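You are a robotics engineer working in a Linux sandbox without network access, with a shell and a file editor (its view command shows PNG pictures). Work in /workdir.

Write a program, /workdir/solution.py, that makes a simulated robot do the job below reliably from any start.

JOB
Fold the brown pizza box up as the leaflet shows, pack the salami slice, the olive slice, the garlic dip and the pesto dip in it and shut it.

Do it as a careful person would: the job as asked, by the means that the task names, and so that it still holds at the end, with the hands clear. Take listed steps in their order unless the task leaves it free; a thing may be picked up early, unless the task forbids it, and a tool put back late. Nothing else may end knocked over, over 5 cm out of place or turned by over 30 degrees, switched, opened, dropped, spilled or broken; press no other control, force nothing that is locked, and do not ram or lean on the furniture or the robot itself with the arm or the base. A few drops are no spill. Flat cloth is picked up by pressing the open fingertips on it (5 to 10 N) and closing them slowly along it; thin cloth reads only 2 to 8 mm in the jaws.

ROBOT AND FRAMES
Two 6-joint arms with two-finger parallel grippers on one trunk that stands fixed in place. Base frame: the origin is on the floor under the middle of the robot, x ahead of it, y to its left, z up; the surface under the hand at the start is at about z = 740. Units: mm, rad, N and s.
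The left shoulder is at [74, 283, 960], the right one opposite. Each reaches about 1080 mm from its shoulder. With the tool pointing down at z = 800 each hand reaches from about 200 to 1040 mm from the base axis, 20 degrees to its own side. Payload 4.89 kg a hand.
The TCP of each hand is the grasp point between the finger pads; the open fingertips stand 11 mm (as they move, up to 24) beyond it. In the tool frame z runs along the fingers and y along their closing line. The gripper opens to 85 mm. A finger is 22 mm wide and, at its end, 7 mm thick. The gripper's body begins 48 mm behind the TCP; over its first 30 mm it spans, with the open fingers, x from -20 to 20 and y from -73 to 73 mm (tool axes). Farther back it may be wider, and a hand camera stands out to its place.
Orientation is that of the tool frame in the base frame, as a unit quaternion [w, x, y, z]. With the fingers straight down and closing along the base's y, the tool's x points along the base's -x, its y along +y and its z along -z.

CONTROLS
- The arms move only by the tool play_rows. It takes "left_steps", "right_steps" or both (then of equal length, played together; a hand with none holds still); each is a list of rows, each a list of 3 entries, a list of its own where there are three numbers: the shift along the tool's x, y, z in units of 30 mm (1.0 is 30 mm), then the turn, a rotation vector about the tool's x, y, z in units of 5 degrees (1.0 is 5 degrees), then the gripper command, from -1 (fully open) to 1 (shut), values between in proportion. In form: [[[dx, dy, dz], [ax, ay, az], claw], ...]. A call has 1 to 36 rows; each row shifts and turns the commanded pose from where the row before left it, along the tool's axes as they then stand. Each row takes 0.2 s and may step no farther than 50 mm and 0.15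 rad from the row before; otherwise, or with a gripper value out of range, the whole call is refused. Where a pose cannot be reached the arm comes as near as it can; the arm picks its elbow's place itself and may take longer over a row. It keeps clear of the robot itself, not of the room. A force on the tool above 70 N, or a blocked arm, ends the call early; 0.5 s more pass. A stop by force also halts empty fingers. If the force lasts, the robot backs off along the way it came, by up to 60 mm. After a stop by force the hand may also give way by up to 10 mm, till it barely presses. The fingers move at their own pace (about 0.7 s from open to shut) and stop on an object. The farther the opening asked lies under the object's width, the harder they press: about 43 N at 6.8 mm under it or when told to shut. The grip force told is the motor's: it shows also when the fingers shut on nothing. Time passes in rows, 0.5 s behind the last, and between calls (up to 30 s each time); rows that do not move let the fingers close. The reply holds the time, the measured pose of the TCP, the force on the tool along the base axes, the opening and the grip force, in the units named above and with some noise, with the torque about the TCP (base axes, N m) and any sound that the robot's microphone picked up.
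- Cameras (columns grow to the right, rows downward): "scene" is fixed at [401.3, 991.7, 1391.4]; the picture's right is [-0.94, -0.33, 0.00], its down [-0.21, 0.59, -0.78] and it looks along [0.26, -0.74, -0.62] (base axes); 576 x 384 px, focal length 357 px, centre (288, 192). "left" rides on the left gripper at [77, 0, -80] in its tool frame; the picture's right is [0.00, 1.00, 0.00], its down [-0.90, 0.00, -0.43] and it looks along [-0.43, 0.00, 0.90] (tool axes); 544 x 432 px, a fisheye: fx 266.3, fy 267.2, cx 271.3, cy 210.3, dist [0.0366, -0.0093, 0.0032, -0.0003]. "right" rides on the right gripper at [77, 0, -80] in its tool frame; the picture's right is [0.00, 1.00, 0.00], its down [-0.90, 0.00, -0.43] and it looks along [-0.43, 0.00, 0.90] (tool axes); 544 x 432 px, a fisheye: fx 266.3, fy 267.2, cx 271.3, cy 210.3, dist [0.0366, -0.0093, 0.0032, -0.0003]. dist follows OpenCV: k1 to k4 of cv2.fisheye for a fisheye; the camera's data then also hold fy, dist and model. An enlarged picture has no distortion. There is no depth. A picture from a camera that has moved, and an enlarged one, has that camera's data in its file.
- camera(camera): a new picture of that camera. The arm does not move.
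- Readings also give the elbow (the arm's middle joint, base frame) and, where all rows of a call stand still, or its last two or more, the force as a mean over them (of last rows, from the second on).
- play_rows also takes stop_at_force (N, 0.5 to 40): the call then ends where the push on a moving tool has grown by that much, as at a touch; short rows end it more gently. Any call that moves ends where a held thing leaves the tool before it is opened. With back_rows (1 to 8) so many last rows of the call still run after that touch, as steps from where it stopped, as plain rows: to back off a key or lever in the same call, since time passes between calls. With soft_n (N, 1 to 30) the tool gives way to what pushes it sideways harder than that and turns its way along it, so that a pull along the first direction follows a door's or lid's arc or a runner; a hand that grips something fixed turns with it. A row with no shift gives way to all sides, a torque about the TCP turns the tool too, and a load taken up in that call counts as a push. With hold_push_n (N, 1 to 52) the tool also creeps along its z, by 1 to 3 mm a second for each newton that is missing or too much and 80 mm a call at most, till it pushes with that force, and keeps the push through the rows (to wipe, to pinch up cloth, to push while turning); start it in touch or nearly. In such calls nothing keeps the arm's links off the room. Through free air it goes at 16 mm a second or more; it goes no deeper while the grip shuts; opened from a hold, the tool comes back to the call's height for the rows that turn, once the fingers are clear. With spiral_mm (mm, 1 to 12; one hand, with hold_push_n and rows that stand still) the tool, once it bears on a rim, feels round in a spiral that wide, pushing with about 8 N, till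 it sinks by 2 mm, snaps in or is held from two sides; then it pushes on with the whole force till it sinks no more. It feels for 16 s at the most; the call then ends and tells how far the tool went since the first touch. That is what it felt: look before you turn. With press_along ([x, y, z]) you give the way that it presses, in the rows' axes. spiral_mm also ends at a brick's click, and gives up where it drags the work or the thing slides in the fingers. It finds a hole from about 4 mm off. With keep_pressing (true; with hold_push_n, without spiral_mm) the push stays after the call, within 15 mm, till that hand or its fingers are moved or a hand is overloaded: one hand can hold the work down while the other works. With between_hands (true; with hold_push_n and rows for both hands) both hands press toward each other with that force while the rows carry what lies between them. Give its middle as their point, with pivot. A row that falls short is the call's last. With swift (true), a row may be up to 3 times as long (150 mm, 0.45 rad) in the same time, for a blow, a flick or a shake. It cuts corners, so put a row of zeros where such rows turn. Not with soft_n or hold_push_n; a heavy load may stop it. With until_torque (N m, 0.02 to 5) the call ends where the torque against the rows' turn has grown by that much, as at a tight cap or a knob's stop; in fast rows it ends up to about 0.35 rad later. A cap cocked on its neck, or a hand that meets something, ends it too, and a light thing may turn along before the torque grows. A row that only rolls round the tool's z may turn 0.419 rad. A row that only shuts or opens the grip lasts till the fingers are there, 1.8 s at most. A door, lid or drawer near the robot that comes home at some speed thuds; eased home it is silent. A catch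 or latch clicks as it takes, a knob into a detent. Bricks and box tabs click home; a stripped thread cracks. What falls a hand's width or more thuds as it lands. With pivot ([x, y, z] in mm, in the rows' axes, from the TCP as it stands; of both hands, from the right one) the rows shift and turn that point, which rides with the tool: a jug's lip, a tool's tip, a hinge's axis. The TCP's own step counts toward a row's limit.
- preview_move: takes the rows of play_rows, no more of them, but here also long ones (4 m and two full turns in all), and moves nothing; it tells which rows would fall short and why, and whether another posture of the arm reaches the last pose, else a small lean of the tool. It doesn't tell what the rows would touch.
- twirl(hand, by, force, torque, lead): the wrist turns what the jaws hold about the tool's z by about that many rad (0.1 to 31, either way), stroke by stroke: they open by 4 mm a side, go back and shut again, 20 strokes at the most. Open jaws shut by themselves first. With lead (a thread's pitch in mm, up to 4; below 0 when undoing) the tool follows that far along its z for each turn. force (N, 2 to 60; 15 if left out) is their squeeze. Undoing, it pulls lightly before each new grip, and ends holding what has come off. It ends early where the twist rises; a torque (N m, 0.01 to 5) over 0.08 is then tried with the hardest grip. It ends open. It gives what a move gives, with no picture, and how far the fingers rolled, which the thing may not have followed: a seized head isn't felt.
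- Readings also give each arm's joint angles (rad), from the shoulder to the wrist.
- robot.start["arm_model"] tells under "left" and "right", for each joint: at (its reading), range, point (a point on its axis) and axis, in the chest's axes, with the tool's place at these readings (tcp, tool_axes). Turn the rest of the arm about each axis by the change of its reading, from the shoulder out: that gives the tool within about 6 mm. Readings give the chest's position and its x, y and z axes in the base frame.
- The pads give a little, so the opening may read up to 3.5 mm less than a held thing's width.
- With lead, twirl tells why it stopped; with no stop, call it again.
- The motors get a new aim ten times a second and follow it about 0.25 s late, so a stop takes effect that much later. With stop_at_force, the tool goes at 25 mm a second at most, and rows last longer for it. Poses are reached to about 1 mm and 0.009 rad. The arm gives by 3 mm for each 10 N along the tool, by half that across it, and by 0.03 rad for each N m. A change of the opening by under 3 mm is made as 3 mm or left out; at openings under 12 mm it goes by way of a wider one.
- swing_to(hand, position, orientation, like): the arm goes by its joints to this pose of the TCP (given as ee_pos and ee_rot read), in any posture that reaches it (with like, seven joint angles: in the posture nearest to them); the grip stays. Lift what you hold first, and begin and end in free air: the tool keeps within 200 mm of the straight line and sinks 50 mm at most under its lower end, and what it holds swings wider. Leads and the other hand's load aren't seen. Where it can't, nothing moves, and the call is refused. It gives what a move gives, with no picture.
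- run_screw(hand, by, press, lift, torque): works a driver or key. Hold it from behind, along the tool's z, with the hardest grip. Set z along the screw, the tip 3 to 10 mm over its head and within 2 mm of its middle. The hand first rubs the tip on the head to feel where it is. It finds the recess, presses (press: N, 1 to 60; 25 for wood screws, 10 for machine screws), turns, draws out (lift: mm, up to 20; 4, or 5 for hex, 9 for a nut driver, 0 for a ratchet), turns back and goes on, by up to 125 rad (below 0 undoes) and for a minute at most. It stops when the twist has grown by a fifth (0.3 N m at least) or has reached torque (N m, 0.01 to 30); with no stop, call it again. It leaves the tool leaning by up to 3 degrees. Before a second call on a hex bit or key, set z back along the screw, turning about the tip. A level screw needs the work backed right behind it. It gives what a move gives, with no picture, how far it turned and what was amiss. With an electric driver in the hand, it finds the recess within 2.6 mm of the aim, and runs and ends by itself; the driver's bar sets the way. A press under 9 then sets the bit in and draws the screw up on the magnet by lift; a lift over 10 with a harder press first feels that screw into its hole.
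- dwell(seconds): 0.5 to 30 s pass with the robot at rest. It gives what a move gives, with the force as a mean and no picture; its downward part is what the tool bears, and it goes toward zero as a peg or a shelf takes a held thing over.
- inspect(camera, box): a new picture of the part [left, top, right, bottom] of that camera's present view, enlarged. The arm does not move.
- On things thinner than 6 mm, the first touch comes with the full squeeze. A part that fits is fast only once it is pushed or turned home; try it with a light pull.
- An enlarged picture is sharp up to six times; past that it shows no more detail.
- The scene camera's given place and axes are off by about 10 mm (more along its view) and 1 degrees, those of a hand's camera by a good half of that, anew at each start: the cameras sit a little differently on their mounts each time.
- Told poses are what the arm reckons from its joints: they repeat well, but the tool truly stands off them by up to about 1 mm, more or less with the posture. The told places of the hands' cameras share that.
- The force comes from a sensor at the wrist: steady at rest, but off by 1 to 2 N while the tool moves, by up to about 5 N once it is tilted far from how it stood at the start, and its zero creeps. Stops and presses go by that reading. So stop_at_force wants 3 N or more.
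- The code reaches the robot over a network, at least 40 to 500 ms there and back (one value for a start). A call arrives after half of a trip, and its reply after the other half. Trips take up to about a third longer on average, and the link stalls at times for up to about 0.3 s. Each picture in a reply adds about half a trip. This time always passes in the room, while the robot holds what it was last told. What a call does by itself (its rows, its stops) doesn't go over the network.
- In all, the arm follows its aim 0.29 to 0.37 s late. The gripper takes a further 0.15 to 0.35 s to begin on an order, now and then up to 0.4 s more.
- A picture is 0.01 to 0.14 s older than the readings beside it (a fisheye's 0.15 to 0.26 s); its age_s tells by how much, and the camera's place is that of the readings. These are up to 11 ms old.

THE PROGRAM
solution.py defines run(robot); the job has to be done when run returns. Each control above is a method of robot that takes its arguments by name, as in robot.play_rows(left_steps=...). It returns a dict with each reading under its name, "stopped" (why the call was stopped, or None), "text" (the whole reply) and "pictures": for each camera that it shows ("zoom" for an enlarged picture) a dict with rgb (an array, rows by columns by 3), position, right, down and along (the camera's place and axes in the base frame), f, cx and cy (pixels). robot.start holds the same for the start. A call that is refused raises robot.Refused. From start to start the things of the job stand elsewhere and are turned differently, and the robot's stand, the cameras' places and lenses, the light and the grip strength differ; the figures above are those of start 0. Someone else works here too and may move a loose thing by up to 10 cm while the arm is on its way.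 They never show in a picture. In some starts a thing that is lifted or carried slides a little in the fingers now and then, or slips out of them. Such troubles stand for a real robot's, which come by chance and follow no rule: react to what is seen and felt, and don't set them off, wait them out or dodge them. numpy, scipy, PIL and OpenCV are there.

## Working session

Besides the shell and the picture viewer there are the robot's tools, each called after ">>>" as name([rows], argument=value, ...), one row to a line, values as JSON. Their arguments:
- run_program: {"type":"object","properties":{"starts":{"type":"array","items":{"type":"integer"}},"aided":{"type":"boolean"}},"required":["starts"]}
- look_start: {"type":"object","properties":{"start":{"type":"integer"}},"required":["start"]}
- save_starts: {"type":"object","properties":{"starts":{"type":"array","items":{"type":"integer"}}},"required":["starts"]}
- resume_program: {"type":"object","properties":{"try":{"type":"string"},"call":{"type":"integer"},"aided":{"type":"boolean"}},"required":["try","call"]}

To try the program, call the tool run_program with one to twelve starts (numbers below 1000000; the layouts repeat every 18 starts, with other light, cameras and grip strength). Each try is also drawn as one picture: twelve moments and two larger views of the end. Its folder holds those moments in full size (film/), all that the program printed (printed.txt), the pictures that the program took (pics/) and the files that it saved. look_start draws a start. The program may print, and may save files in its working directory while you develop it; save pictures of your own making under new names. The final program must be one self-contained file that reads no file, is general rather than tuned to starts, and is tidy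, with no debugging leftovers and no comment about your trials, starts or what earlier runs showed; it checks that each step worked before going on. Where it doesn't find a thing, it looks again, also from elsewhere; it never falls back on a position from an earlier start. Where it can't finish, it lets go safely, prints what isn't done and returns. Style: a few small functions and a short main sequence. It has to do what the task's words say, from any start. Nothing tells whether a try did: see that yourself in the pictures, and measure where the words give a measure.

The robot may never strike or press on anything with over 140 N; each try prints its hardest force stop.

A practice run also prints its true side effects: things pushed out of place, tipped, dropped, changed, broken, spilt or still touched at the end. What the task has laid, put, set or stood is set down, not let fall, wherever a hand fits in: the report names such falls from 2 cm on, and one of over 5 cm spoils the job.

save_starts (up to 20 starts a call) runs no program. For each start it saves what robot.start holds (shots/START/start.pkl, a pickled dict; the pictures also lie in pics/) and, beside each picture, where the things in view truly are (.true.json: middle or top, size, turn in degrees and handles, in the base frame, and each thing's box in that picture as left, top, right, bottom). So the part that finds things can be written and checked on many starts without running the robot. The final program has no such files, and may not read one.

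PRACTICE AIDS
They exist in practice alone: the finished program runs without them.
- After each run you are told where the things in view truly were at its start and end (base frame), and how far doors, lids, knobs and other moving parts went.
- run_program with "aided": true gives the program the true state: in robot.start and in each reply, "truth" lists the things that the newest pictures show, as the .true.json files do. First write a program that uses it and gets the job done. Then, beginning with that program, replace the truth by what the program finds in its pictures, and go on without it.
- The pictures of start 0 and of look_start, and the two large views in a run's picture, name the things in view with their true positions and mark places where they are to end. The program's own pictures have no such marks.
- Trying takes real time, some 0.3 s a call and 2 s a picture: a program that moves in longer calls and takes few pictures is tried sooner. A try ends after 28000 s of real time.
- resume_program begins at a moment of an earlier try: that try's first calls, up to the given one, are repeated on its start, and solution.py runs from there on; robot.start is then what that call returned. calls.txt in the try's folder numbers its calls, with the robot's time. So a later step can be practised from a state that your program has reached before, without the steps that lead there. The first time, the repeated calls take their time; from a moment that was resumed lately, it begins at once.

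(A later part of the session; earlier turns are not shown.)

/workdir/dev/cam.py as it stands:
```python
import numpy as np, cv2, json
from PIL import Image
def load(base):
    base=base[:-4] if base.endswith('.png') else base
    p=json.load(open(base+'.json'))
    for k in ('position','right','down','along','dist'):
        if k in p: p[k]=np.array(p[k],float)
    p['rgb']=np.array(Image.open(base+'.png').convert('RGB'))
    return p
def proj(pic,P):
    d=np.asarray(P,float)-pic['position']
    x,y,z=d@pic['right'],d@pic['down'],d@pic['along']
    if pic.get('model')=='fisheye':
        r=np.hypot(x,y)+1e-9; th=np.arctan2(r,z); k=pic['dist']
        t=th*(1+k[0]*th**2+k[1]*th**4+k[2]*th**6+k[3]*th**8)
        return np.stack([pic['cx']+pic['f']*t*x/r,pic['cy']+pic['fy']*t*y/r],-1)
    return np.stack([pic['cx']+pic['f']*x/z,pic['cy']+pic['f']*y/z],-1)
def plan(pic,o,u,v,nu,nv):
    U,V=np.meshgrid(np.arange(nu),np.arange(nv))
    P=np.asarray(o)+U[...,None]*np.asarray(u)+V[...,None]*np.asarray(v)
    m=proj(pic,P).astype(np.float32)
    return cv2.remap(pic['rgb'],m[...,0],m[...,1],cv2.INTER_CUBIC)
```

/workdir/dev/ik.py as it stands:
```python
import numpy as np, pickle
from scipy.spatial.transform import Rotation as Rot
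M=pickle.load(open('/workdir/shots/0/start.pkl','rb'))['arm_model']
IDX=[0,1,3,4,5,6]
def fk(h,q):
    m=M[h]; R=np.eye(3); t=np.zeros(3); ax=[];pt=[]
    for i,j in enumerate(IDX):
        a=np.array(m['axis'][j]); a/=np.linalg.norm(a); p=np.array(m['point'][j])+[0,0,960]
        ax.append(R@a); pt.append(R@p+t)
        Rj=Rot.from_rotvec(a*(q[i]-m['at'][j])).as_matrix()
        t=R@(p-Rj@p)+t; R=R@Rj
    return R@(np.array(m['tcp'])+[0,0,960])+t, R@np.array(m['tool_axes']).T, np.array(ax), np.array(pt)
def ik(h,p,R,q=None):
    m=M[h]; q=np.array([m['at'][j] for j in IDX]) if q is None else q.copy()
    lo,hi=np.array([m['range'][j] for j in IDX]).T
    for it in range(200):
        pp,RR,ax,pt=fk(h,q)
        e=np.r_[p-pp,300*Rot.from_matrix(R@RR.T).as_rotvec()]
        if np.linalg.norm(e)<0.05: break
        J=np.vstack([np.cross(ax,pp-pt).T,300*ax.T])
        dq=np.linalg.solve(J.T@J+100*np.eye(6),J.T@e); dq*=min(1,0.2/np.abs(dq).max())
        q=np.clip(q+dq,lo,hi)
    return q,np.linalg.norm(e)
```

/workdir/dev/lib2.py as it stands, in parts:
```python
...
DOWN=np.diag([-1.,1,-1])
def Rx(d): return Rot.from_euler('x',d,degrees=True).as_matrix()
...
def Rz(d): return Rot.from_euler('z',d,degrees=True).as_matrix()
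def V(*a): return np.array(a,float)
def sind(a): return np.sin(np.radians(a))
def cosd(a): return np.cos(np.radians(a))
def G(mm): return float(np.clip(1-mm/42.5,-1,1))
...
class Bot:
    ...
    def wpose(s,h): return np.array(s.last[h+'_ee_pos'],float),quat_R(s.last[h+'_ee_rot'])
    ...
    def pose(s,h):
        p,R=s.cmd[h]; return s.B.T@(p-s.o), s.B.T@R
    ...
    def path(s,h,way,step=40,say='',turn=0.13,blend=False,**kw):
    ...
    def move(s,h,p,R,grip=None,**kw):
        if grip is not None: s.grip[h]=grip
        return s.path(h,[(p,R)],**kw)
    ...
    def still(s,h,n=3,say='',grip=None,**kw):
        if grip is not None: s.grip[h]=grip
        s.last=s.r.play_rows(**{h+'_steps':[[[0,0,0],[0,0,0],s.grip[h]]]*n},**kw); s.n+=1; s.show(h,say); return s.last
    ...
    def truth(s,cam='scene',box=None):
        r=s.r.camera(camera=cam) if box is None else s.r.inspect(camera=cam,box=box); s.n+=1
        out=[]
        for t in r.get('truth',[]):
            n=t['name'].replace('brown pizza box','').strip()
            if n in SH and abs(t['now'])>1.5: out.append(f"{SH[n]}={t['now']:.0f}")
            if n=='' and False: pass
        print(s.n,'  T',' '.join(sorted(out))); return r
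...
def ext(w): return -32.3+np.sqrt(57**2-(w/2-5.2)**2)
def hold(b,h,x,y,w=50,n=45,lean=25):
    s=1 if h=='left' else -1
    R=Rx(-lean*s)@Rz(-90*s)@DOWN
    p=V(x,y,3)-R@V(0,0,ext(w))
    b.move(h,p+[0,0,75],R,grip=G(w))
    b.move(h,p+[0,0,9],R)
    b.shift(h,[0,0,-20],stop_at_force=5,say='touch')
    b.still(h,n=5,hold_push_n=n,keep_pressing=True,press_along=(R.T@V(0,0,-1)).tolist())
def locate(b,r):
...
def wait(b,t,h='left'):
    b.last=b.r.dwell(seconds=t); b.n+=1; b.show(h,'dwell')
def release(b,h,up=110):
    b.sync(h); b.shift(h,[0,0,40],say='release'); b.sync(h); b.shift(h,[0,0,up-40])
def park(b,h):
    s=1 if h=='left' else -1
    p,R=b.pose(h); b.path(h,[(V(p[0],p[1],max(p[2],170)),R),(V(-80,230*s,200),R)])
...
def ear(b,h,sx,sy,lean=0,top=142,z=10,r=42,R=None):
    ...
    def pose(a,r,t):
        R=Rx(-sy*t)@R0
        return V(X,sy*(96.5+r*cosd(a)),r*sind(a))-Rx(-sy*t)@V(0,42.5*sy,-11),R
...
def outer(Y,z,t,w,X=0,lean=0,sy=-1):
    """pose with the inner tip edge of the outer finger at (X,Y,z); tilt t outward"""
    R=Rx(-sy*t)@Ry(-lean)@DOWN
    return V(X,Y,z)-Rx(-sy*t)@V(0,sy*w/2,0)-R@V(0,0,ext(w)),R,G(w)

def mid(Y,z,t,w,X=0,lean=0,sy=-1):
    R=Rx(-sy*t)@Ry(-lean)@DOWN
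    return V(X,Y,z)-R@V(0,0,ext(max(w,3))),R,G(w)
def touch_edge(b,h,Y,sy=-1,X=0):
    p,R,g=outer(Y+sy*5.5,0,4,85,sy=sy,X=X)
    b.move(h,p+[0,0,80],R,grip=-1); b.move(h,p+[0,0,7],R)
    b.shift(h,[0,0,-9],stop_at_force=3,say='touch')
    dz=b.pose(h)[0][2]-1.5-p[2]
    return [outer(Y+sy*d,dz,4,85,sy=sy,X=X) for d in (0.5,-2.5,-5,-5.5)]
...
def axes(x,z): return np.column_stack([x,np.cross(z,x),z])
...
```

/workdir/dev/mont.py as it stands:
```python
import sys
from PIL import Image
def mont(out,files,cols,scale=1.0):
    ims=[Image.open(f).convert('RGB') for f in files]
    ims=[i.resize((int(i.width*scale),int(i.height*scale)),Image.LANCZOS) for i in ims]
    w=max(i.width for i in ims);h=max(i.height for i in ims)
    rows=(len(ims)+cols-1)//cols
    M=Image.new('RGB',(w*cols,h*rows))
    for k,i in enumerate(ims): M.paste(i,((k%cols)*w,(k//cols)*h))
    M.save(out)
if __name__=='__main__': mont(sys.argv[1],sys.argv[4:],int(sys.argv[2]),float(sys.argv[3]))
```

```bash
cd /workdir; grep -il "click" runs/*/printed.txt runs/*/calls.txt; tail -5 runs/034_start12/calls.txt | cut -c1-300; python3 - <<'E'
import sys; sys.path.insert(0,'dev')
from cam import *
import json
for s in (0,):
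    pic=load(f'shots/{s}/pics/000_left')
    T=json.load(open(f'shots/{s}/pics/000_left.true.json'))
    T=T if isinstance(T,list) else T['things']
    b=[t for t in T if t['name']=='brown pizza box'][0]
    a=np.radians(b['yaw']); u=np.array([np.cos(a),np.sin(a),0]); v=np.array([-np.sin(a),np.cos(a),0])
    o=np.array([*b['centre'][:2],743.])
    k=1/3
    im=plan(pic,o-150*u+385*v,u*k,-v*k,900,960)
    for Y in range(80,390,20): cv2.putText(im,str(Y),(0,int((385-Y)*3)),0,0.4,(255,255,255)); cv2.line(im,(30,(385-Y)*3),(45,(385-Y)*3),(255,255,255))
    Image.fromarray(im).save('/tmp/lid.png')
E
```

```text
109 209.1 s camera
110 211.1 s play_rows
111 211.2 s camera
112 212.2 s play_rows
113 212.3 s camera
```

View /tmp/lid.png

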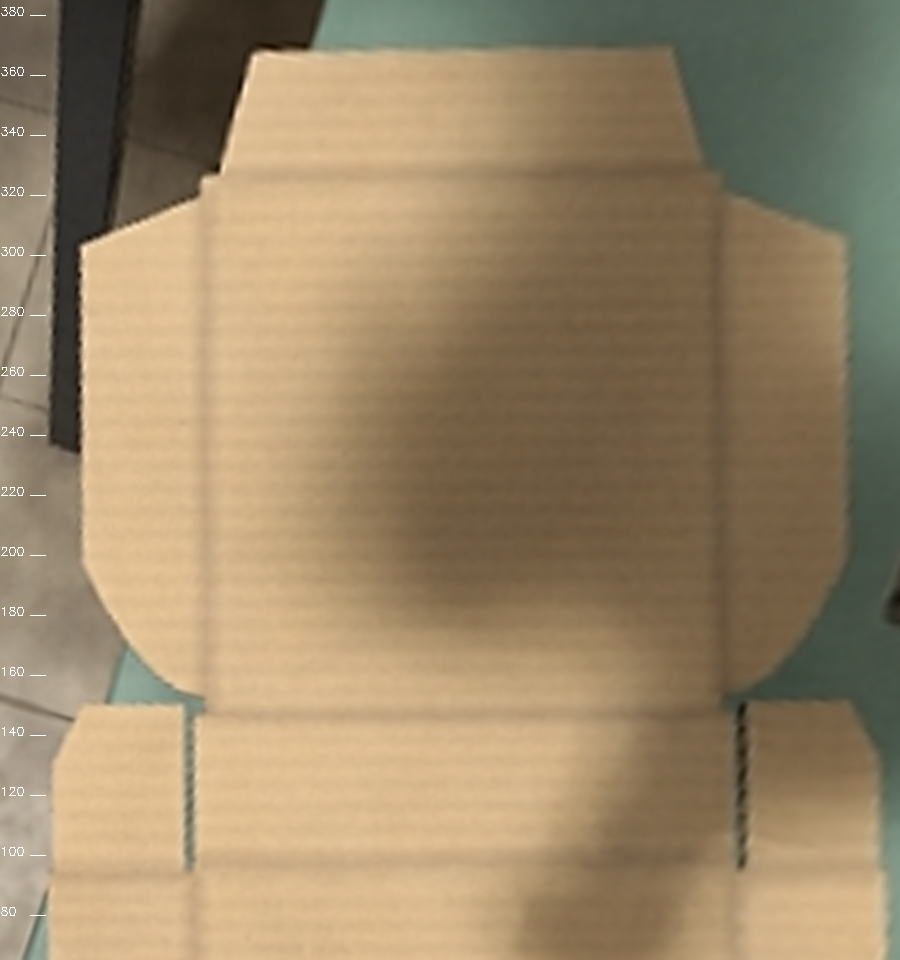

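```bash
cd /workdir
cat > dev/r5.py <<'E'
import sys; sys.path.insert(0,'dev')
from ik import *; from lib2 import *
def fork(sx,a,beta=50,lam=25,r=30,L=295,cam=1):
    u=V(0,cosd(beta),sind(beta)); n=V(0,-sind(beta),cosd(beta)); X=V(sx,0,0)
    e=X*cosd(a)+n*sind(a); z=-(u*cosd(lam)+e*sind(lam)); x=(e*cosd(lam)-u*sind(lam))*cam
    tip=V(sx*87,96.5,1.5)+u*(L-96.5)+e*r
    return tip-z*24.4,axes(x,z)
for c in [(755,228,0),(755,140,0),(755,140,15),(755,228,15),(755,228,25),(605,289,0),(605,200,0),(605,200,15)]:
  o=V(c[0],c[1],740);B=Rz(c[2])
  for sx in (-1,1):
    for cam in (1,-1):
      out=[];q=None
      for a in (60,30,0,30,60,90,125):
        p,R=fork(sx,a,cam=cam); q,e=ik('left',o+B@p,B@R,q); out.append((a,round(e),np.round(q[[2,4,5]],1).tolist()))
      print(c,sx,cam,out[2],out[4],out[-1])
E
python3 dev/r5.py
```

```text
(755, 228, 0) -1 1 (0, 0, [2.1, 0.8, -0.5]) (60, 0, [1.9, 1.2, 0.7]) (125, 0, [1.4, 1.3, 1.7])
(755, 228, 0) -1 -1 (0, 177, [2.1, 0.8, -3.1]) (60, 0, [1.9, 1.2, -2.4]) (125, 0, [1.4, 1.3, -1.4])
(755, 228, 0) 1 1 (0, 757, [0.0, 1.0, 2.5]) (60, 864, [0.0, 1.2, 1.7]) (125, 784, [2.7, 1.2, 0.7])
(755, 228, 0) 1 -1 (0, 757, [0.0, 1.0, -0.6]) (60, 864, [0.0, 1.2, -1.4]) (125, 784, [2.7, 1.2, -2.4])
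(755, 140, 0) -1 1 (0, 0, [2.2, 0.8, -0.3]) (60, 0, [1.9, 1.2, 0.9]) (125, 0, [1.4, 1.3, 1.8])
(755, 140, 0) -1 -1 (0, 109, [2.2, 0.8, -3.1]) (60, 0, [2.0, 1.2, -2.3]) (125, 0, [1.4, 1.3, -1.3])
(755, 140, 0) 1 1 (0, 765, [0.0, 0.9, 2.6]) (60, 873, [0.0, 1.2, 1.8]) (125, 767, [2.7, 1.2, 0.9])
(755, 140, 0) 1 -1 (0, 765, [0.0, 0.9, -0.5]) (60, 873, [0.0, 1.2, -1.3]) (125, 767, [2.7, 1.2, -2.3])
(755, 140, 15) -1 1 (0, 0, [2.5, 0.9, 0.1]) (60, 0, [2.1, 1.3, 1.2]) (125, 0, [1.7, 1.2, 2.1])
(755, 140, 15) -1 -1 (0, 0, [2.5, 0.9, -3.0]) (60, 0, [2.1, 1.3, -1.9]) (125, 0, [1.7, 1.2, -1.0])
(755, 140, 15) 1 1 (0, 0, [0.8, 1.0, 2.7]) (60, 0, [1.1, 1.3, 2.0]) (125, 0, [1.7, 1.3, 1.1])
(755, 140, 15) 1 -1 (0, 0, [0.8, 1.0, -0.4]) (60, 0, [1.1, 1.3, -1.1]) (125, 0, [1.7, 1.3, -2.0])
(755, 228, 15) -1 1 (0, 0, [2.4, 0.8, -0.1]) (60, 0, [2.1, 1.2, 1.0]) (125, 0, [1.6, 1.3, 2.0])
(755, 228, 15) -1 -1 (0, 63, [2.4, 0.8, -3.1]) (60, 0, [2.1, 1.2, -2.1]) (125, 0, [1.6, 1.3, -1.2])
(755, 228, 15) 1 1 (0, 0, [0.6, 1.0, 2.6]) (60, 0, [1.0, 1.3, 1.9]) (125, 0, [1.7, 1.2, 1.0])
(755, 228, 15) 1 -1 (0, 0, [0.6, 1.0, -0.5]) (60, 0, [1.0, 1.3, -1.2]) (125, 0, [1.7, 1.2, -2.1])
(755, 228, 25) -1 1 (0, 0, [2.6, 0.9, 0.2]) (60, 0, [2.2, 1.3, 1.3]) (125, 0, [1.8, 1.2, 2.1])
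(755, 228, 25) -1 -1 (0, 0, [2.6, 0.9, -3.0]) (60, 0, [2.2, 1.3, -1.9]) (125, 0, [1.8, 1.2, -1.0])
(755, 228, 25) 1 1 (0, 0, [1.0, 1.0, 2.7]) (60, 0, [1.3, 1.2, 2.1]) (125, 0, [1.8, 1.3, 1.2])
(755, 228, 25) 1 -1 (0, 0, [1.0, 1.0, -0.4]) (60, 0, [1.3, 1.2, -1.1]) (125, 0, [1.8, 1.3, -2.0])
(605, 289, 0) -1 1 (0, 0, [2.3, 0.8, -1.0]) (60, 0, [2.2, 1.2, 0.4]) (125, 0, [1.8, 1.4, 1.5])
(605, 289, 0) -1 -1 (0, 322, [2.3, 0.8, -3.1]) (60, 0, [2.2, 1.2, -2.7]) (125, 0, [1.8, 1.4, -1.6])
(605, 289, 0) 1 1 (0, 0, [0.8, 1.2, 2.4]) (60, 0, [1.3, 1.4, 1.6]) (125, 0, [1.8, 1.2, 0.5])
(605, 289, 0) 1 -1 (0, 0, [0.8, 1.2, -0.8]) (60, 0, [1.3, 1.4, -1.6]) (125, 0, [1.8, 1.2, -2.6])
(605, 200, 0) -1 1 (0, 0, [2.5, 0.8, -0.8]) (60, 0, [2.3, 1.2, 0.6]) (125, 0, [1.9, 1.4, 1.7])
(605, 200, 0) -1 -1 (0, 263, [2.5, 0.8, -3.1]) (60, 0, [2.3, 1.2, -2.5]) (125, 0, [1.9, 1.4, -1.5])
(605, 200, 0) 1 1 (0, 0, [0.9, 1.2, 2.5]) (60, 0, [1.3, 1.3, 1.7]) (125, 0, [1.9, 1.2, 0.7])
(605, 200, 0) 1 -1 (0, 0, [0.9, 1.2, -0.7]) (60, 0, [1.3, 1.3, -1.4]) (125, 0, [1.9, 1.2, -2.4])
(605, 200, 15) -1 1 (0, 0, [2.8, 0.8, -0.6]) (60, 0, [2.5, 1.2, 0.9]) (125, 0, [2.1, 1.3, 1.9])
(605, 200, 15) -1 -1 (0, 194, [2.8, 0.8, -3.1]) (60, 0, [2.5, 1.2, -2.2]) (125, 0, [2.1, 1.3, -1.2])
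(605, 200, 15) 1 1 (0, 0, [1.4, 1.1, 2.6]) (60, 0, [1.6, 1.3, 1.9]) (125, 0, [2.1, 1.2, 0.9])
(605, 200, 15) 1 -1 (0, 0, [1.4, 1.1, -0.6]) (60, 0, [1.6, 1.3, -1.3]) (125, 0, [2.1, 1.2, -2.2])
```

```bash
cd /workdir; cat >> dev/lib2.py <<'E'
def turn_box(b,to,yaw,h='right'):
    b.move(h,*mid(-93,80,0,36)[:2],grip=G(36)); b.path(h,[mid(-93,28,0,36)])
    b.path(h,[mid(-93,28,0,w) for w in (25,15,3,3,3)],blend=True,say='grip')
    p,R=b.pose(h)
    d=b.B.T@(V(*to,740)-b.o); a=yaw-np.degrees(np.arctan2(b.B[1,0],b.B[0,0]))
    way=[(Rz(a*t)@p+d*t,Rz(a*t)@R) for t in np.linspace(0,1,9)]
    b.path(h,way+[(*way[-1],G(36))]*4+[(way[-1][0]+[0,0,70],way[-1][1])],say='turned')
def lift_lid(b,h='left'):
    way=touch_edge(b,h,370,sy=1)[:2]
    def arc(a):
        r=273.5-np.interp(a,[1,4,8,14,30,90],[2.5,3,4,12,22,22]); t=np.interp(a,[0.5,2,5,8,30,98],[4,12,30,45,45,-3])
        return outer(96.5+r*cosd(a)+1.5*sind(a),r*sind(a)-0.5,t,85,sy=1)
    b.path(h,way+[arc(a) for a in (0.5,1,2,3.5,5,6.5,8,11,14)],say='14',turn=0.07); b.truth('right')
    b.path(h,[arc(a) for a in np.arange(20,99,6)],say='98'); b.truth('right')
    wait(b,12,h)
    b.path(h,[arc(a) for a in (90,80,70,60,50,44)]+[outer(96.5+320*cosd(44),320*sind(44),35,85,sy=1),outer(330,330,20,85,sy=1)],say='off')
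E
cat > dev/exp.py <<'E'
def run(robot):
    b=Bot(robot); b.grip['left']=G(50); locate(b,b.truth('right'))
    release(b,'left'); park(b,'left')
    turn_box(b,(760,190),20); locate(b,b.truth('left'))
    hold(b,'right',0,-35,w=50); locate(b,b.truth('left'))
    print('CHECK',b.n)
    ear(b,'left',-1,1); ear(b,'left',1,1); locate(b,b.truth('left'))
    print('CHECK',b.n)
    lift_lid(b); locate(b,b.truth('left'))
    print('CHECK',b.n)
E
cat dev/lib2.py dev/exp.py > solution.py
```

```text
(no output)
```

>>> resume_program(try="runs/034_start12", call=113, aided=true)

```text
start 12: the program ran to its end; ended at 322 s after 42 calls; force stops 0; side effects: pizza box is still touched; picture: runs/035_start12/film.png
truly, at the start (base frame, mm): brown pizza box middle [814.0, 304.0, 741.0], turned 33.0 degrees; salami slice middle [791.0, -80.0, 760.0], turned -78.0 degrees; brown pizza box inside top [813.0, 306.0, 743.0], turned 33.0 degrees; olive slice middle [871.0, -64.0, 760.0], turned -78.0 degrees; garlic dip middle [946.0, -13.0, 763.0], turned -78.0 degrees; pesto dip middle [999.0, -74.0, 763.0], turned -78.0 degrees; brown pizza box left lid wing middle [593.0, 449.0, 741.0], turned to 0.0 degrees (shut 90.0, open 0.0); bristle head middle [678.0, -325.0, 759.0], turned -90.0 degrees; soap valve middle [748.0, -255.0, 752.0], turned -90.0 degrees; brown pizza box left back ear middle [651.0, 343.0, 741.0], turned to 0.0 degrees (shut 90.0, open 0.0); pump spring middle [778.0, -325.0, 753.0], turned -90.0 degrees; brown pizza box lid middle [685.0, 504.0, 741.0], turned to -0.0 degrees (shut 90.0, open 0.0); brown pizza box back wall middle [748.0, 407.0, 741.0], turned to -0.0 degrees (shut 90.0, open 0.0); pump piston middle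 [848.0, -280.0, 754.0], turned -90.0 degrees; brown pizza box left side middle [716.0, 241.0, 741.0], turned to 0.0 degrees (shut 90.0, open 0.0); brown pizza box lid flap middle [624.0, 598.0, 741.0], turned to 0.0 degrees (shut 90.0, open 0.0)
truly, at the end (base frame, mm): brown pizza box middle [762.0, 190.0, 741.0], turned 20.0 degrees; salami slice middle [791.0, -80.0, 760.0], turned -78.0 degrees; brown pizza box inside top [762.0, 192.0, 743.0], turned 20.0 degrees; garlic dip middle [946.0, -13.0, 763.0], turned -78.0 degrees; pesto dip middle [999.0, -74.0, 763.0], turned -78.0 degrees; brown pizza box inner wall middle [793.0, 106.0, 767.0], turned to 91.1 degrees (shut 90.0, open 0.0); brown pizza box front wall middle [795.0, 99.0, 767.0], turned to 89.4 degrees (shut 90.0, open 0.0); brown pizza box wall top middle [794.0, 102.0, 792.0], turned to 88.1 degrees (shut 90.0, open 0.0); brown pizza box left side middle [676.0, 159.0, 767.0], turned to 89.6 degrees (shut 90.0, open 0.0); brown pizza box right side middle [848.0, 222.0, 767.0], turned to 89.4 degrees (shut 90.0, open 0.0); brown pizza box left back ear middle [670.0, 258.0, 767.0], turned to 85.4 degrees (shut 90.0, open 0.0); brown pizza box right back ear middle [790.0, 302.0, 767.0], turned to 85.0 degrees (shut 90.0, open 0.0); brown pizza box back wall middle [722.0, 300.0, 756.0], turned to 36.7 degrees (shut 90.0, open 0.0); brown pizza box lid flap middle [661.0, 470.0, 896.0], turned to 1.4 degrees (shut 90.0, open 0.0); serving board middle [889.0, -60.0, 745.0], turned -78.0 degrees; brown pizza box lid middle [691.0, 387.0, 827.0], turned to 0.9 degrees (shut 90.0, open 0.0)
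truly, parts that move: brown pizza box left lid wing turns from 90 (shut) to 0 (open) degrees: 0 at the start, 0 to 0.2 on the way, 0.2 at the end; brown pizza box left back ear turns from 90 (shut) to 0 (open) degrees: 0 at the start, -0.7 to 142.7 on the way, 85.4 at the end; brown pizza box lid turns from 90 (shut) to 0 (open) degrees: -0 at the start, -0.5 to 13 on the way, 0.9 at the end; brown pizza box back wall turns from 90 (shut) to 0 (open) degrees: -0 at the start, -0 to 88.7 on the way, 36.7 at the end; brown pizza box left side turns from 90 (shut) to 0 (open) degrees: 0 at the start, 0 to 89.8 on the way, 89.6 at the end; brown pizza box lid flap turns from 90 (shut) to 0 (open) degrees: 0 at the start, 0 to 2.4 on the way, 1.4 at the end; brown pizza box inner wall turns from 90 (shut) to 0 (open) degrees: 102.7 at the start, 90.2 to 102.7 on the way, 91.1 at the end; brown pizza box front wall turns from 90 (shut) to 0 (open) degrees: 89.6 at the start, 89.4 to 90.6 on the way, 89.4 at the end
1   T FW=89 IW=90 LS=89 RS=89 WT=89
   at [763.8 230.4 740. ] 0.64
2 release l (-2.9 58.1 42.0) d (0.0 0.0 0.0) F (0.6 -0.9 -2.5) op 48.8 | (0.5 0.1 0.3) stopped in row 1 (left hand): the held thing left the tool; the commanded pose is now the measured one
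3 release l (-0.8 59.1 64.7) d (-0.2 -0.4 0.1) F (1.2 -0.9 -1.8) op 48.8 | (0.7 0.3 0.6) 
8 grip r (-0.6 -93.6 52.7) d (-0.6 -0.6 0.1) F (1.2 -0.0 0.6) op 9.6 | (0.8 -1.4 -1.5) 
9 turned r (25.6 -128.7 122.6) d (-1.0 -0.6 0.0) F (0.9 0.1 0.1) op 35.5 | (0.6 -0.9 -1.6) 
10   T FW=89 IW=91 LS=89 RS=89 WT=88
   at [759.9 190.2 740. ] 19.87
13 touch r (-0.8 -44.0 26.5) d (0.0 0.0 0.0) F (0.7 -0.6 1.4) op 49.6 | (0.7 -1.7 -1.8) TOUCH
15   T FW=89 IW=91 LS=89 RS=89 WT=88
   at [759.9 190.2 740. ] 19.87
CHECK 15
18 ear30 l (-84.1 137.7 34.9) d (-0.0 0.8 0.5) F (-1.6 -0.4 0.8) op 0.0 | (-4.5 0.8 45.8) 
19   T FW=89 IW=91 LBE=28 LS=89 RS=89 WT=88
20 ear l (-54.8 70.1 34.3) d (0.5 1.0 -0.1) F (1.1 0.7 0.1) op 0.0 | (-4.7 0.8 46.1) 
21   T FW=89 IW=91 LBE=143 LS=90 RS=89 WT=88
22 dwell l (-54.6 70.2 34.3) d (0.6 1.0 -0.1) F (1.2 0.3 -0.4) op 0.0 | (-4.9 0.8 46.0) 
26 ear30 l (84.6 137.2 35.0) d (0.5 0.3 0.6) F (2.1 -0.2 -0.6) op 0.0 | (-4.6 0.7 45.8) 
27   T FW=89 IW=91 LBE=85 LS=90 RBE=29 RS=89 WT=88
28 ear l (54.9 69.2 34.4) d (-0.4 0.1 0.0) F (0.1 -0.0 -0.4) op 0.0 | (-4.8 0.5 45.8) 
29   T FW=89 IW=91 LBE=85 LS=90 RBE=142 RS=90 WT=88
30 dwell l (55.1 69.5 34.6) d (-0.1 0.4 0.2) F (-0.2 0.2 0.1) op 0.0 | (-4.4 0.6 45.6) 
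32   T FW=89 IW=91 LBE=85 LFE=90 LS=90 RBE=84 RFE=90 RS=89 WT=88
   at [760.9 190.4 740. ] 20.02
CHECK 32
35 touch l (-0.4 333.5 12.2) d (-0.4 -0.4 0.5) F (0.2 -0.7 -0.7) op 85.2 | (-4.7 0.4 46.0) 
36 14 l (-0.7 328.1 100.4) d (-0.7 -0.1 -0.1) F (0.3 -0.4 -2.6) op 85.2 | (-4.3 0.2 45.4) 
37   T FW=89 IW=91 LBE=85 LFE=90 LID=8 LS=90 RBE=84 RFE=90 RS=89 WT=88
38 98 l (-0.5 19.7 257.6) d (-0.5 -0.3 0.5) F (0.5 0.7 0.3) op 85.2 | (-4.1 -0.2 45.7) 
39   T BW=88 FL=2 FW=89 IW=91 LBE=89 LFE=90 LID=13 LS=90 RFE=90 RS=89 WT=88
40 dwell l (-0.5 20.2 257.6) d (-0.5 0.2 0.5) F (0.3 0.8 -0.2) op 85.2 | (-4.2 0.1 45.2) 
41 off l (-1.1 293.8 355.1) d (-1.1 -0.0 0.4) F (-0.1 -0.9 -1.2) op 85.2 | (-2.8 -0.3 44.2) 
42   T BW=37 FW=89 IW=91 LBE=85 LS=90 RBE=85 RS=89 WT=88
   at [761.9 190.6 740. ] 20.07
CHECK 42
```

```bash
cd /workdir; ls runs/035_start12/pics runs/035_start12/film; python3 dev/mont.py /tmp/m.png 2 1.0 $(ls runs/035_start12/pics/*.png | tail -3) $(ls runs/035_start12/film/*.png | tail -1)
```

```text
runs/035_start12/film:
00_198s.png
01_209s.png
02_209s.png
03_222s.png
04_235s.png
05_248s.png
06_248s.png
07_267s.png
08_290s.png
09_318s.png
10_318s.png
11_322s.png

runs/035_start12/pics:
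143_left.json
143_left.png
144_right.json
144_right.png
155_left.json
155_left.png
160_left.json
160_left.png
165_right.json
165_right.png
167_right.json
167_right.png
174_right.json
174_right.png
176_right.json
176_right.png
180_left.json
180_left.png
185_right.json
185_right.png
187_right.json
187_right.png
191_left.json
191_left.png
```

View /tmp/m.png

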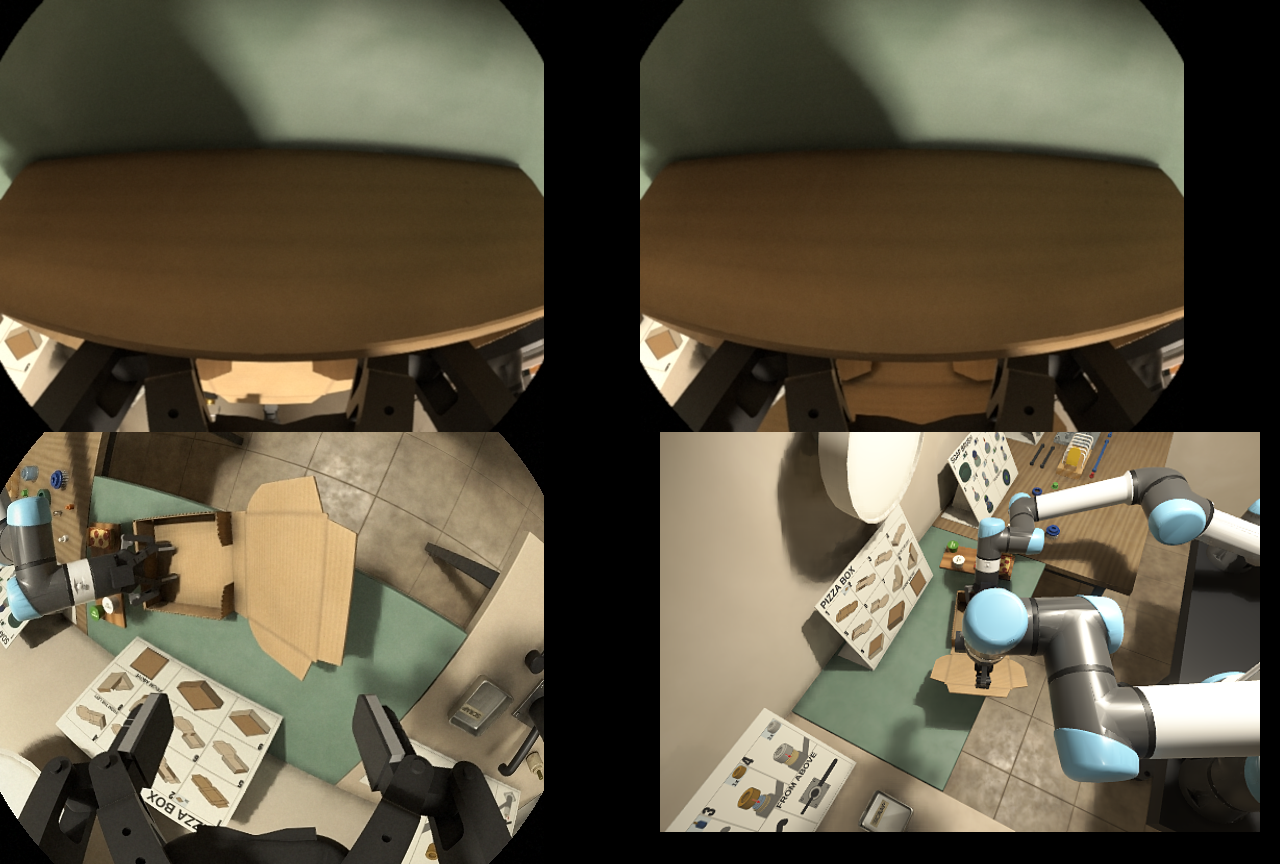

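```bash
cd /workdir; cat >> dev/lib2.py <<'E'
def lid_axes(beta): return V(0,cosd(beta),sind(beta)),V(0,-sind(beta),cosd(beta))
def wing(b,sx,beta,h='left',lam=25,L=292,wf=12.5):
    u,n=lid_axes(beta); X=V(sx,0,0); o=V(sx*87,96.5,1.5)+u*(L-96.5); cam=-sx
    def at(a,tip,w,back=0):
        e=X*cosd(a)+n*sind(a); z=-(u*cosd(lam)+e*sind(lam)); x=(e*cosd(lam)-u*sind(lam))*cam
        return o+tip-z*(ext(max(w,3))+back),axes(x,z),G(w)
    def fork(a,w=0,back=0): return at(a,30*(X*cosd(a)+n*sind(a)),w,back)
    def die(s,w,back=0,gap=0): return at(0,X*(10-s)+n*(w/2-1.5-gap),w,back)
    b.path(h,[fork(0,30,90),fork(0,30,40),fork(0,30)],say='ready')
    b.path(h,[fork(0,w) for w in (20,10,0,0,0)],say='grip'); b.truth('scene')
    b.path(h,[fork(a) for a in np.r_[5:121:7.5,125]],say='125'); b.truth('scene')
    wait(b,6,h)
    b.path(h,[fork(a) for a in np.r_[118:65:-7.5]]+[fork(68,25)]*3+[fork(68,25,50)],say='off'); b.truth('scene')
    b.path(h,[die(-35,36,50,4),die(-35,36,0,4)],say='die ready')
    b.path(h,[die(0,35,0,3),die(25,32)],step=5,blend=True,say='in'); b.truth('scene')
    b.path(h,[die(25,wf)]*1,step=5,blend=True,say='pinch'); b.still(h,4); b.truth('scene')
    wait(b,12,h)
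    b.path(h,[die(25,32)]*3+[die(-20,35,0,3),die(-35,36,60,4)],step=15,say='off'); b.truth(h)
E
cat > dev/exp.py <<'E'
def run(robot):
    b=Bot(robot); b.grip['right']=G(50); locate(b,b.truth('left'))
    wing(b,-1,37.5)
    print('CHECK',b.n)
    b.path('left',[(V(0,330,330),Rx(-30)@Rz(-90)@DOWN)])
    wing(b,1,37.5)
    print('CHECK',b.n)
E
cat dev/lib2.py dev/exp.py > solution.py
```

```text
(no output)
```

>>> resume_program(try="runs/035_start12", call=155, aided=true)

```text
start 12: the program ran to its end; ended at 429 s after 36 calls; force stops 0; side effects: pizza box is still touched; picture: runs/036_start12/film.png
truly, at the start (base frame, mm): brown pizza box middle [814.0, 304.0, 741.0], turned 33.0 degrees; salami slice middle [791.0, -80.0, 760.0], turned -78.0 degrees; brown pizza box inside top [813.0, 306.0, 743.0], turned 33.0 degrees; olive slice middle [871.0, -64.0, 760.0], turned -78.0 degrees; garlic dip middle [946.0, -13.0, 763.0], turned -78.0 degrees; pesto dip middle [999.0, -74.0, 763.0], turned -78.0 degrees; brown pizza box left lid wing middle [593.0, 449.0, 741.0], turned to 0.0 degrees (shut 90.0, open 0.0); bristle head middle [678.0, -325.0, 759.0], turned -90.0 degrees; soap valve middle [748.0, -255.0, 752.0], turned -90.0 degrees; brown pizza box left back ear middle [651.0, 343.0, 741.0], turned to 0.0 degrees (shut 90.0, open 0.0); pump spring middle [778.0, -325.0, 753.0], turned -90.0 degrees; brown pizza box lid middle [685.0, 504.0, 741.0], turned to -0.0 degrees (shut 90.0, open 0.0); brown pizza box back wall middle [748.0, 407.0, 741.0], turned to -0.0 degrees (shut 90.0, open 0.0); pump piston middle [848.0, -280.0, 754.0], turned -90.0 degrees; brown pizza box left side middle [716.0, 241.0, 741.0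], turned to 0.0 degrees (shut 90.0, open 0.0); brown pizza box lid flap middle [624.0, 598.0, 741.0], turned to 0.0 degrees (shut 90.0, open 0.0)
truly, at the end (base frame, mm): brown pizza box middle [770.0, 191.0, 741.0], turned 17.0 degrees; salami slice middle [791.0, -80.0, 760.0], turned -78.0 degrees; brown pizza box inside top [769.0, 193.0, 743.0], turned 17.0 degrees; olive slice middle [871.0, -64.0, 760.0], turned -78.0 degrees; garlic dip middle [946.0, -13.0, 763.0], turned -78.0 degrees; pesto dip middle [999.0, -74.0, 763.0], turned -78.0 degrees; brown pizza box inner wall middle [796.0, 106.0, 767.0], turned to 91.1 degrees (shut 90.0, open 0.0); brown pizza box front wall middle [798.0, 99.0, 767.0], turned to 89.4 degrees (shut 90.0, open 0.0); brown pizza box wall top middle [797.0, 102.0, 792.0], turned to 88.0 degrees (shut 90.0, open 0.0); brown pizza box left side middle [682.0, 164.0, 767.0], turned to 89.4 degrees (shut 90.0, open 0.0); brown pizza box right side middle [858.0, 218.0, 767.0], turned to 89.2 degrees (shut 90.0, open 0.0); brown pizza box right lid wing middle [805.0, 441.0, 803.0], turned to 0.1 degrees (shut 90.0, open 0.0); brown pizza box left back ear middle [681.0, 264.0, 767.0], turned to 85.0 degrees (shut 90.0, open 0.0); brown pizza box right back ear middle [803.0, 302.0, 767.0], turned to 84.4 degrees (shut 90.0, open 0.0); brown pizza box lid flap middle [674.0, 504.0, 848.0], turned to 0.9 degrees (shut 90.0, open 0.0); brown pizza box back wall middle [735.0, 305.0, 752.0], turned to 25.7 degrees (shut 90.0, open 0.0)
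truly, parts that move: brown pizza box left lid wing turns from 90 (shut) to 0 (open) degrees: 0 at the start, 0 to 123.9 on the way, 72.3 at the end; brown pizza box left back ear turns from 90 (shut) to 0 (open) degrees: 0 at the start, -0.7 to 142.7 on the way, 85 at the end; brown pizza box lid turns from 90 (shut) to 0 (open) degrees: -0 at the start, -1.2 to 13 on the way, -1.2 at the end; brown pizza box back wall turns from 90 (shut) to 0 (open) degrees: -0 at the start, -0 to 88.7 on the way, 25.7 at the end; brown pizza box left side turns from 90 (shut) to 0 (open) degrees: 0 at the start, 0 to 89.8 on the way, 89.4 at the end; brown pizza box lid flap turns from 90 (shut) to 0 (open) degrees: 0 at the start, 0 to 2.4 on the way, 0.9 at the end; brown pizza box wall top turns from 90 (shut) to 0 (open) degrees: 89 at the start, 88 to 89 on the way, 88 at the end; brown pizza box inner wall turns from 90 (shut) to 0 (open) degrees: 90.2 at the start, 90.2 to 91.5 on the way, 91.1 at the end
.4 -1.4 -1.8) op 30.0 | (-4.8 -1.1 45.4) 
3 grip l (-127.6 271.4 133.5) d (-0.2 2.1 -0.6) F (1.1 -1.4 -1.5) op 2.9 | (-4.4 -0.9 45.2) 
4   T FW=89 IW=91 LBE=85 LS=90 RBE=85 RS=89 WT=88
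5 125 l (-64.2 251.6 159.5) d (-0.3 2.5 -0.8) F (2.9 -3.0 -1.7) op 3.1 | (-4.6 -0.8 45.4) 
6   T FW=89 IW=91 LBE=85 LID=2 LS=90 LW=124 RBE=85 RS=89 WT=88
7 dwell l (-64.5 251.6 159.4) d (-0.6 2.5 -0.9) F (0.7 -2.5 -1.9) op 3.1 | (-4.9 -0.8 45.4) 
8 off l (-110.3 272.3 205.2) d (-0.3 2.0 -1.4) F (0.7 -1.6 -1.6) op 24.8 | (-3.6 1.0 44.6) 
9   T BW=35 FW=89 IW=91 LBE=85 LS=90 LW=67 RBE=85 RS=89 WT=88
10 die ready l (-142.0 262.1 141.6) d (-0.2 1.4 -1.7) F (0.7 -1.0 -1.7) op 36.0 | (-3.7 0.9 44.8) 
11 in l (-84.6 262.4 144.5) d (-2.6 2.6 -0.6) F (-7.4 3.4 2.1) op 31.6 | (1.8 0.4 42.2) 
12   T FW=89 IW=91 LBE=85 LID=3 LS=90 LW=91 RBE=84 RS=89 WT=88
13 pinch l (-83.4 268.1 136.5) d (-0.9 1.7 -1.4) F (-2.0 -0.0 -0.3) op 12.4 | (1.1 -0.2 43.1) 
15   T FW=89 IW=91 LBE=85 LS=90 LW=91 RBE=84 RS=89 WT=88
16 dwell l (-83.3 268.1 136.4) d (-0.8 1.6 -1.5) F (-0.9 -0.5 -1.2) op 12.4 | (1.3 -0.3 42.9) 
17 off l (-167.3 305.1 174.5) d (-0.1 1.2 -1.9) F (0.6 -1.4 -2.0) op 34.8 | (1.4 -0.4 42.6) 
18   T BW=29 FW=89 IW=91 LBE=85 LS=90 LW=72 RBE=84 RS=89 WT=88
CHECK 18
20 ready l (127.1 269.0 131.1) d (0.0 0.3 -2.6) F (0.3 -1.7 -2.5) op 29.5 | (1.2 0.3 43.0) 
21 grip l (127.4 269.5 132.1) d (0.0 0.2 -2.0) F (0.3 -1.4 -2.4) op 0.0 | (0.8 -0.5 43.0) 
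22   T FW=89 IW=91 LBE=85 LS=90 RBE=84 RS=89 WT=88
23 125 l (64.3 250.0 157.7) d (0.5 0.9 -2.6) F (0.6 -1.1 -1.3) op 0.0 | (0.5 -0.4 42.7) 
24   T FW=89 IW=91 LBE=85 LS=90 RBE=84 RS=89 WT=88
25 dwell l (64.0 250.2 157.6) d (0.2 1.1 -2.7) F (0.5 -0.7 -1.5) op 0.0 | (0.6 -0.6 42.9) 
26 off l (109.8 271.5 203.0) d (-0.2 1.2 -3.6) F (0.1 -1.7 -1.6) op 24.8 | (0.2 -0.8 42.6) 
27   T BW=28 FW=89 IW=91 LBE=85 LS=90 RBE=84 RS=89 WT=88
28 die ready l (141.8 262.2 140.1) d (-0.1 1.5 -3.2) F (0.2 -1.8 -2.6) op 36.0 | (0.6 -0.3 43.2) 
29 in l (82.6 261.0 141.6) d (0.6 1.2 -3.5) F (0.5 -2.0 -2.6) op 32.9 | (-0.2 -0.2 42.9) 
30   T FW=89 IW=91 LBE=85 LS=90 RBE=84 RS=89 WT=88
31 pinch l (82.2 267.1 134.5) d (-0.2 0.6 -3.4) F (0.4 -1.4 -2.3) op 12.8 | (-0.3 -0.1 43.3) 
33   T FW=89 IW=91 LBE=85 LS=90 RBE=84 RS=89 WT=88
34 dwell l (82.2 267.1 134.5) d (-0.2 0.6 -3.4) F (0.2 -1.6 -2.6) op 12.8 | (-0.1 -0.1 43.0) 
35 off l (166.9 303.9 172.6) d (-0.3 0.0 -3.8) F (0.1 -1.6 -2.4) op 35.2 | (-0.7 -0.4 43.3) 
36   T BW=26 FW=89 IW=91 LBE=85 LS=89 RBE=84 RS=89 WT=88
CHECK 36
```

```bash
cd /workdir; cat >> dev/lib2.py <<'E'
def trim(b,h):
    """adopt the measured position as the commanded one (free hand)"""
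    b.cmd[h]=(b.wpose(h)[0],b.cmd[h][1])
def wing(b,sx,h='left',lam=25,L=292,top=158):
    X=V(sx,0,0); cam=-sx
    def at(beta,a,tip,w,back=0,lam=lam):
        u,n=lid_axes(beta); o=V(sx*87,96.5,1.5)+u*(L-96.5)
        e=X*cosd(a)+n*sind(a); z=-(u*cosd(lam)+e*sind(lam)); x=(e*cosd(lam)-u*sind(lam))*cam
        return o+e*tip-z*(ext(max(w,3))+back),axes(x,z),G(w)
    def fork(a,w=0,back=0): return at(40,a,30,w,back)
    def die(a,r=27,extra=0,out=0,back=0):
        f=(180-a)/2
        return at(43,-f,10+out-r*cosd(f),2*r*sind(f)+3/cosd(f)+extra,back,30)
    b.path(h,[fork(0,70,90),fork(0,70,45)],say='near'); trim(b,h)
    b.path(h,[fork(0,70)]+[fork(0,w) for w in (55,40,25,10,0,0,0)],say='grip')
    b.path(h,[fork(a) for a in np.r_[5:121:7.5,125]],say='125'); b.truth('scene')
    wait(b,6,h)
    b.path(h,[fork(a) for a in np.r_[118:65:-7.5]]+[fork(68,30)]*3+[fork(68,30,55)],say='off'); b.truth('scene')
    b.path(h,[die(67,extra=16,out=40,back=55),die(67,extra=16,out=40)],say='die ready')
    b.path(h,[die(67,extra=12,out=6),die(67)],step=6,blend=True,say='in'); b.truth('scene')
    b.path(h,[die(a) for a in np.arange(75,121,7.5)],say='120'); b.truth('scene')
    b.path(h,[die(a) for a in np.r_[127:top:7,top,top,top,top]],say='pinch'); b.truth('scene')
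    wait(b,12,h)
    b.path(h,[die(a) for a in np.arange(top-10,85,-12)]+[die(90,extra=12,out=35),die(90,extra=12,out=35,back=60)],say='off'); b.truth(h)
E
cat > dev/exp.py <<'E'
def run(robot):
    b=Bot(robot); b.grip['right']=G(50); locate(b,b.truth('left'))
    wing(b,-1); locate(b,b.truth('left'))
    print('CHECK',b.n)
    b.path('left',[(V(0,380,260),Rx(-45)@Rz(-90)@DOWN)])
    wing(b,1); locate(b,b.truth('left'))
    print('CHECK',b.n)
E
cat dev/lib2.py dev/exp.py > solution.py
```

```text
(no output)
```

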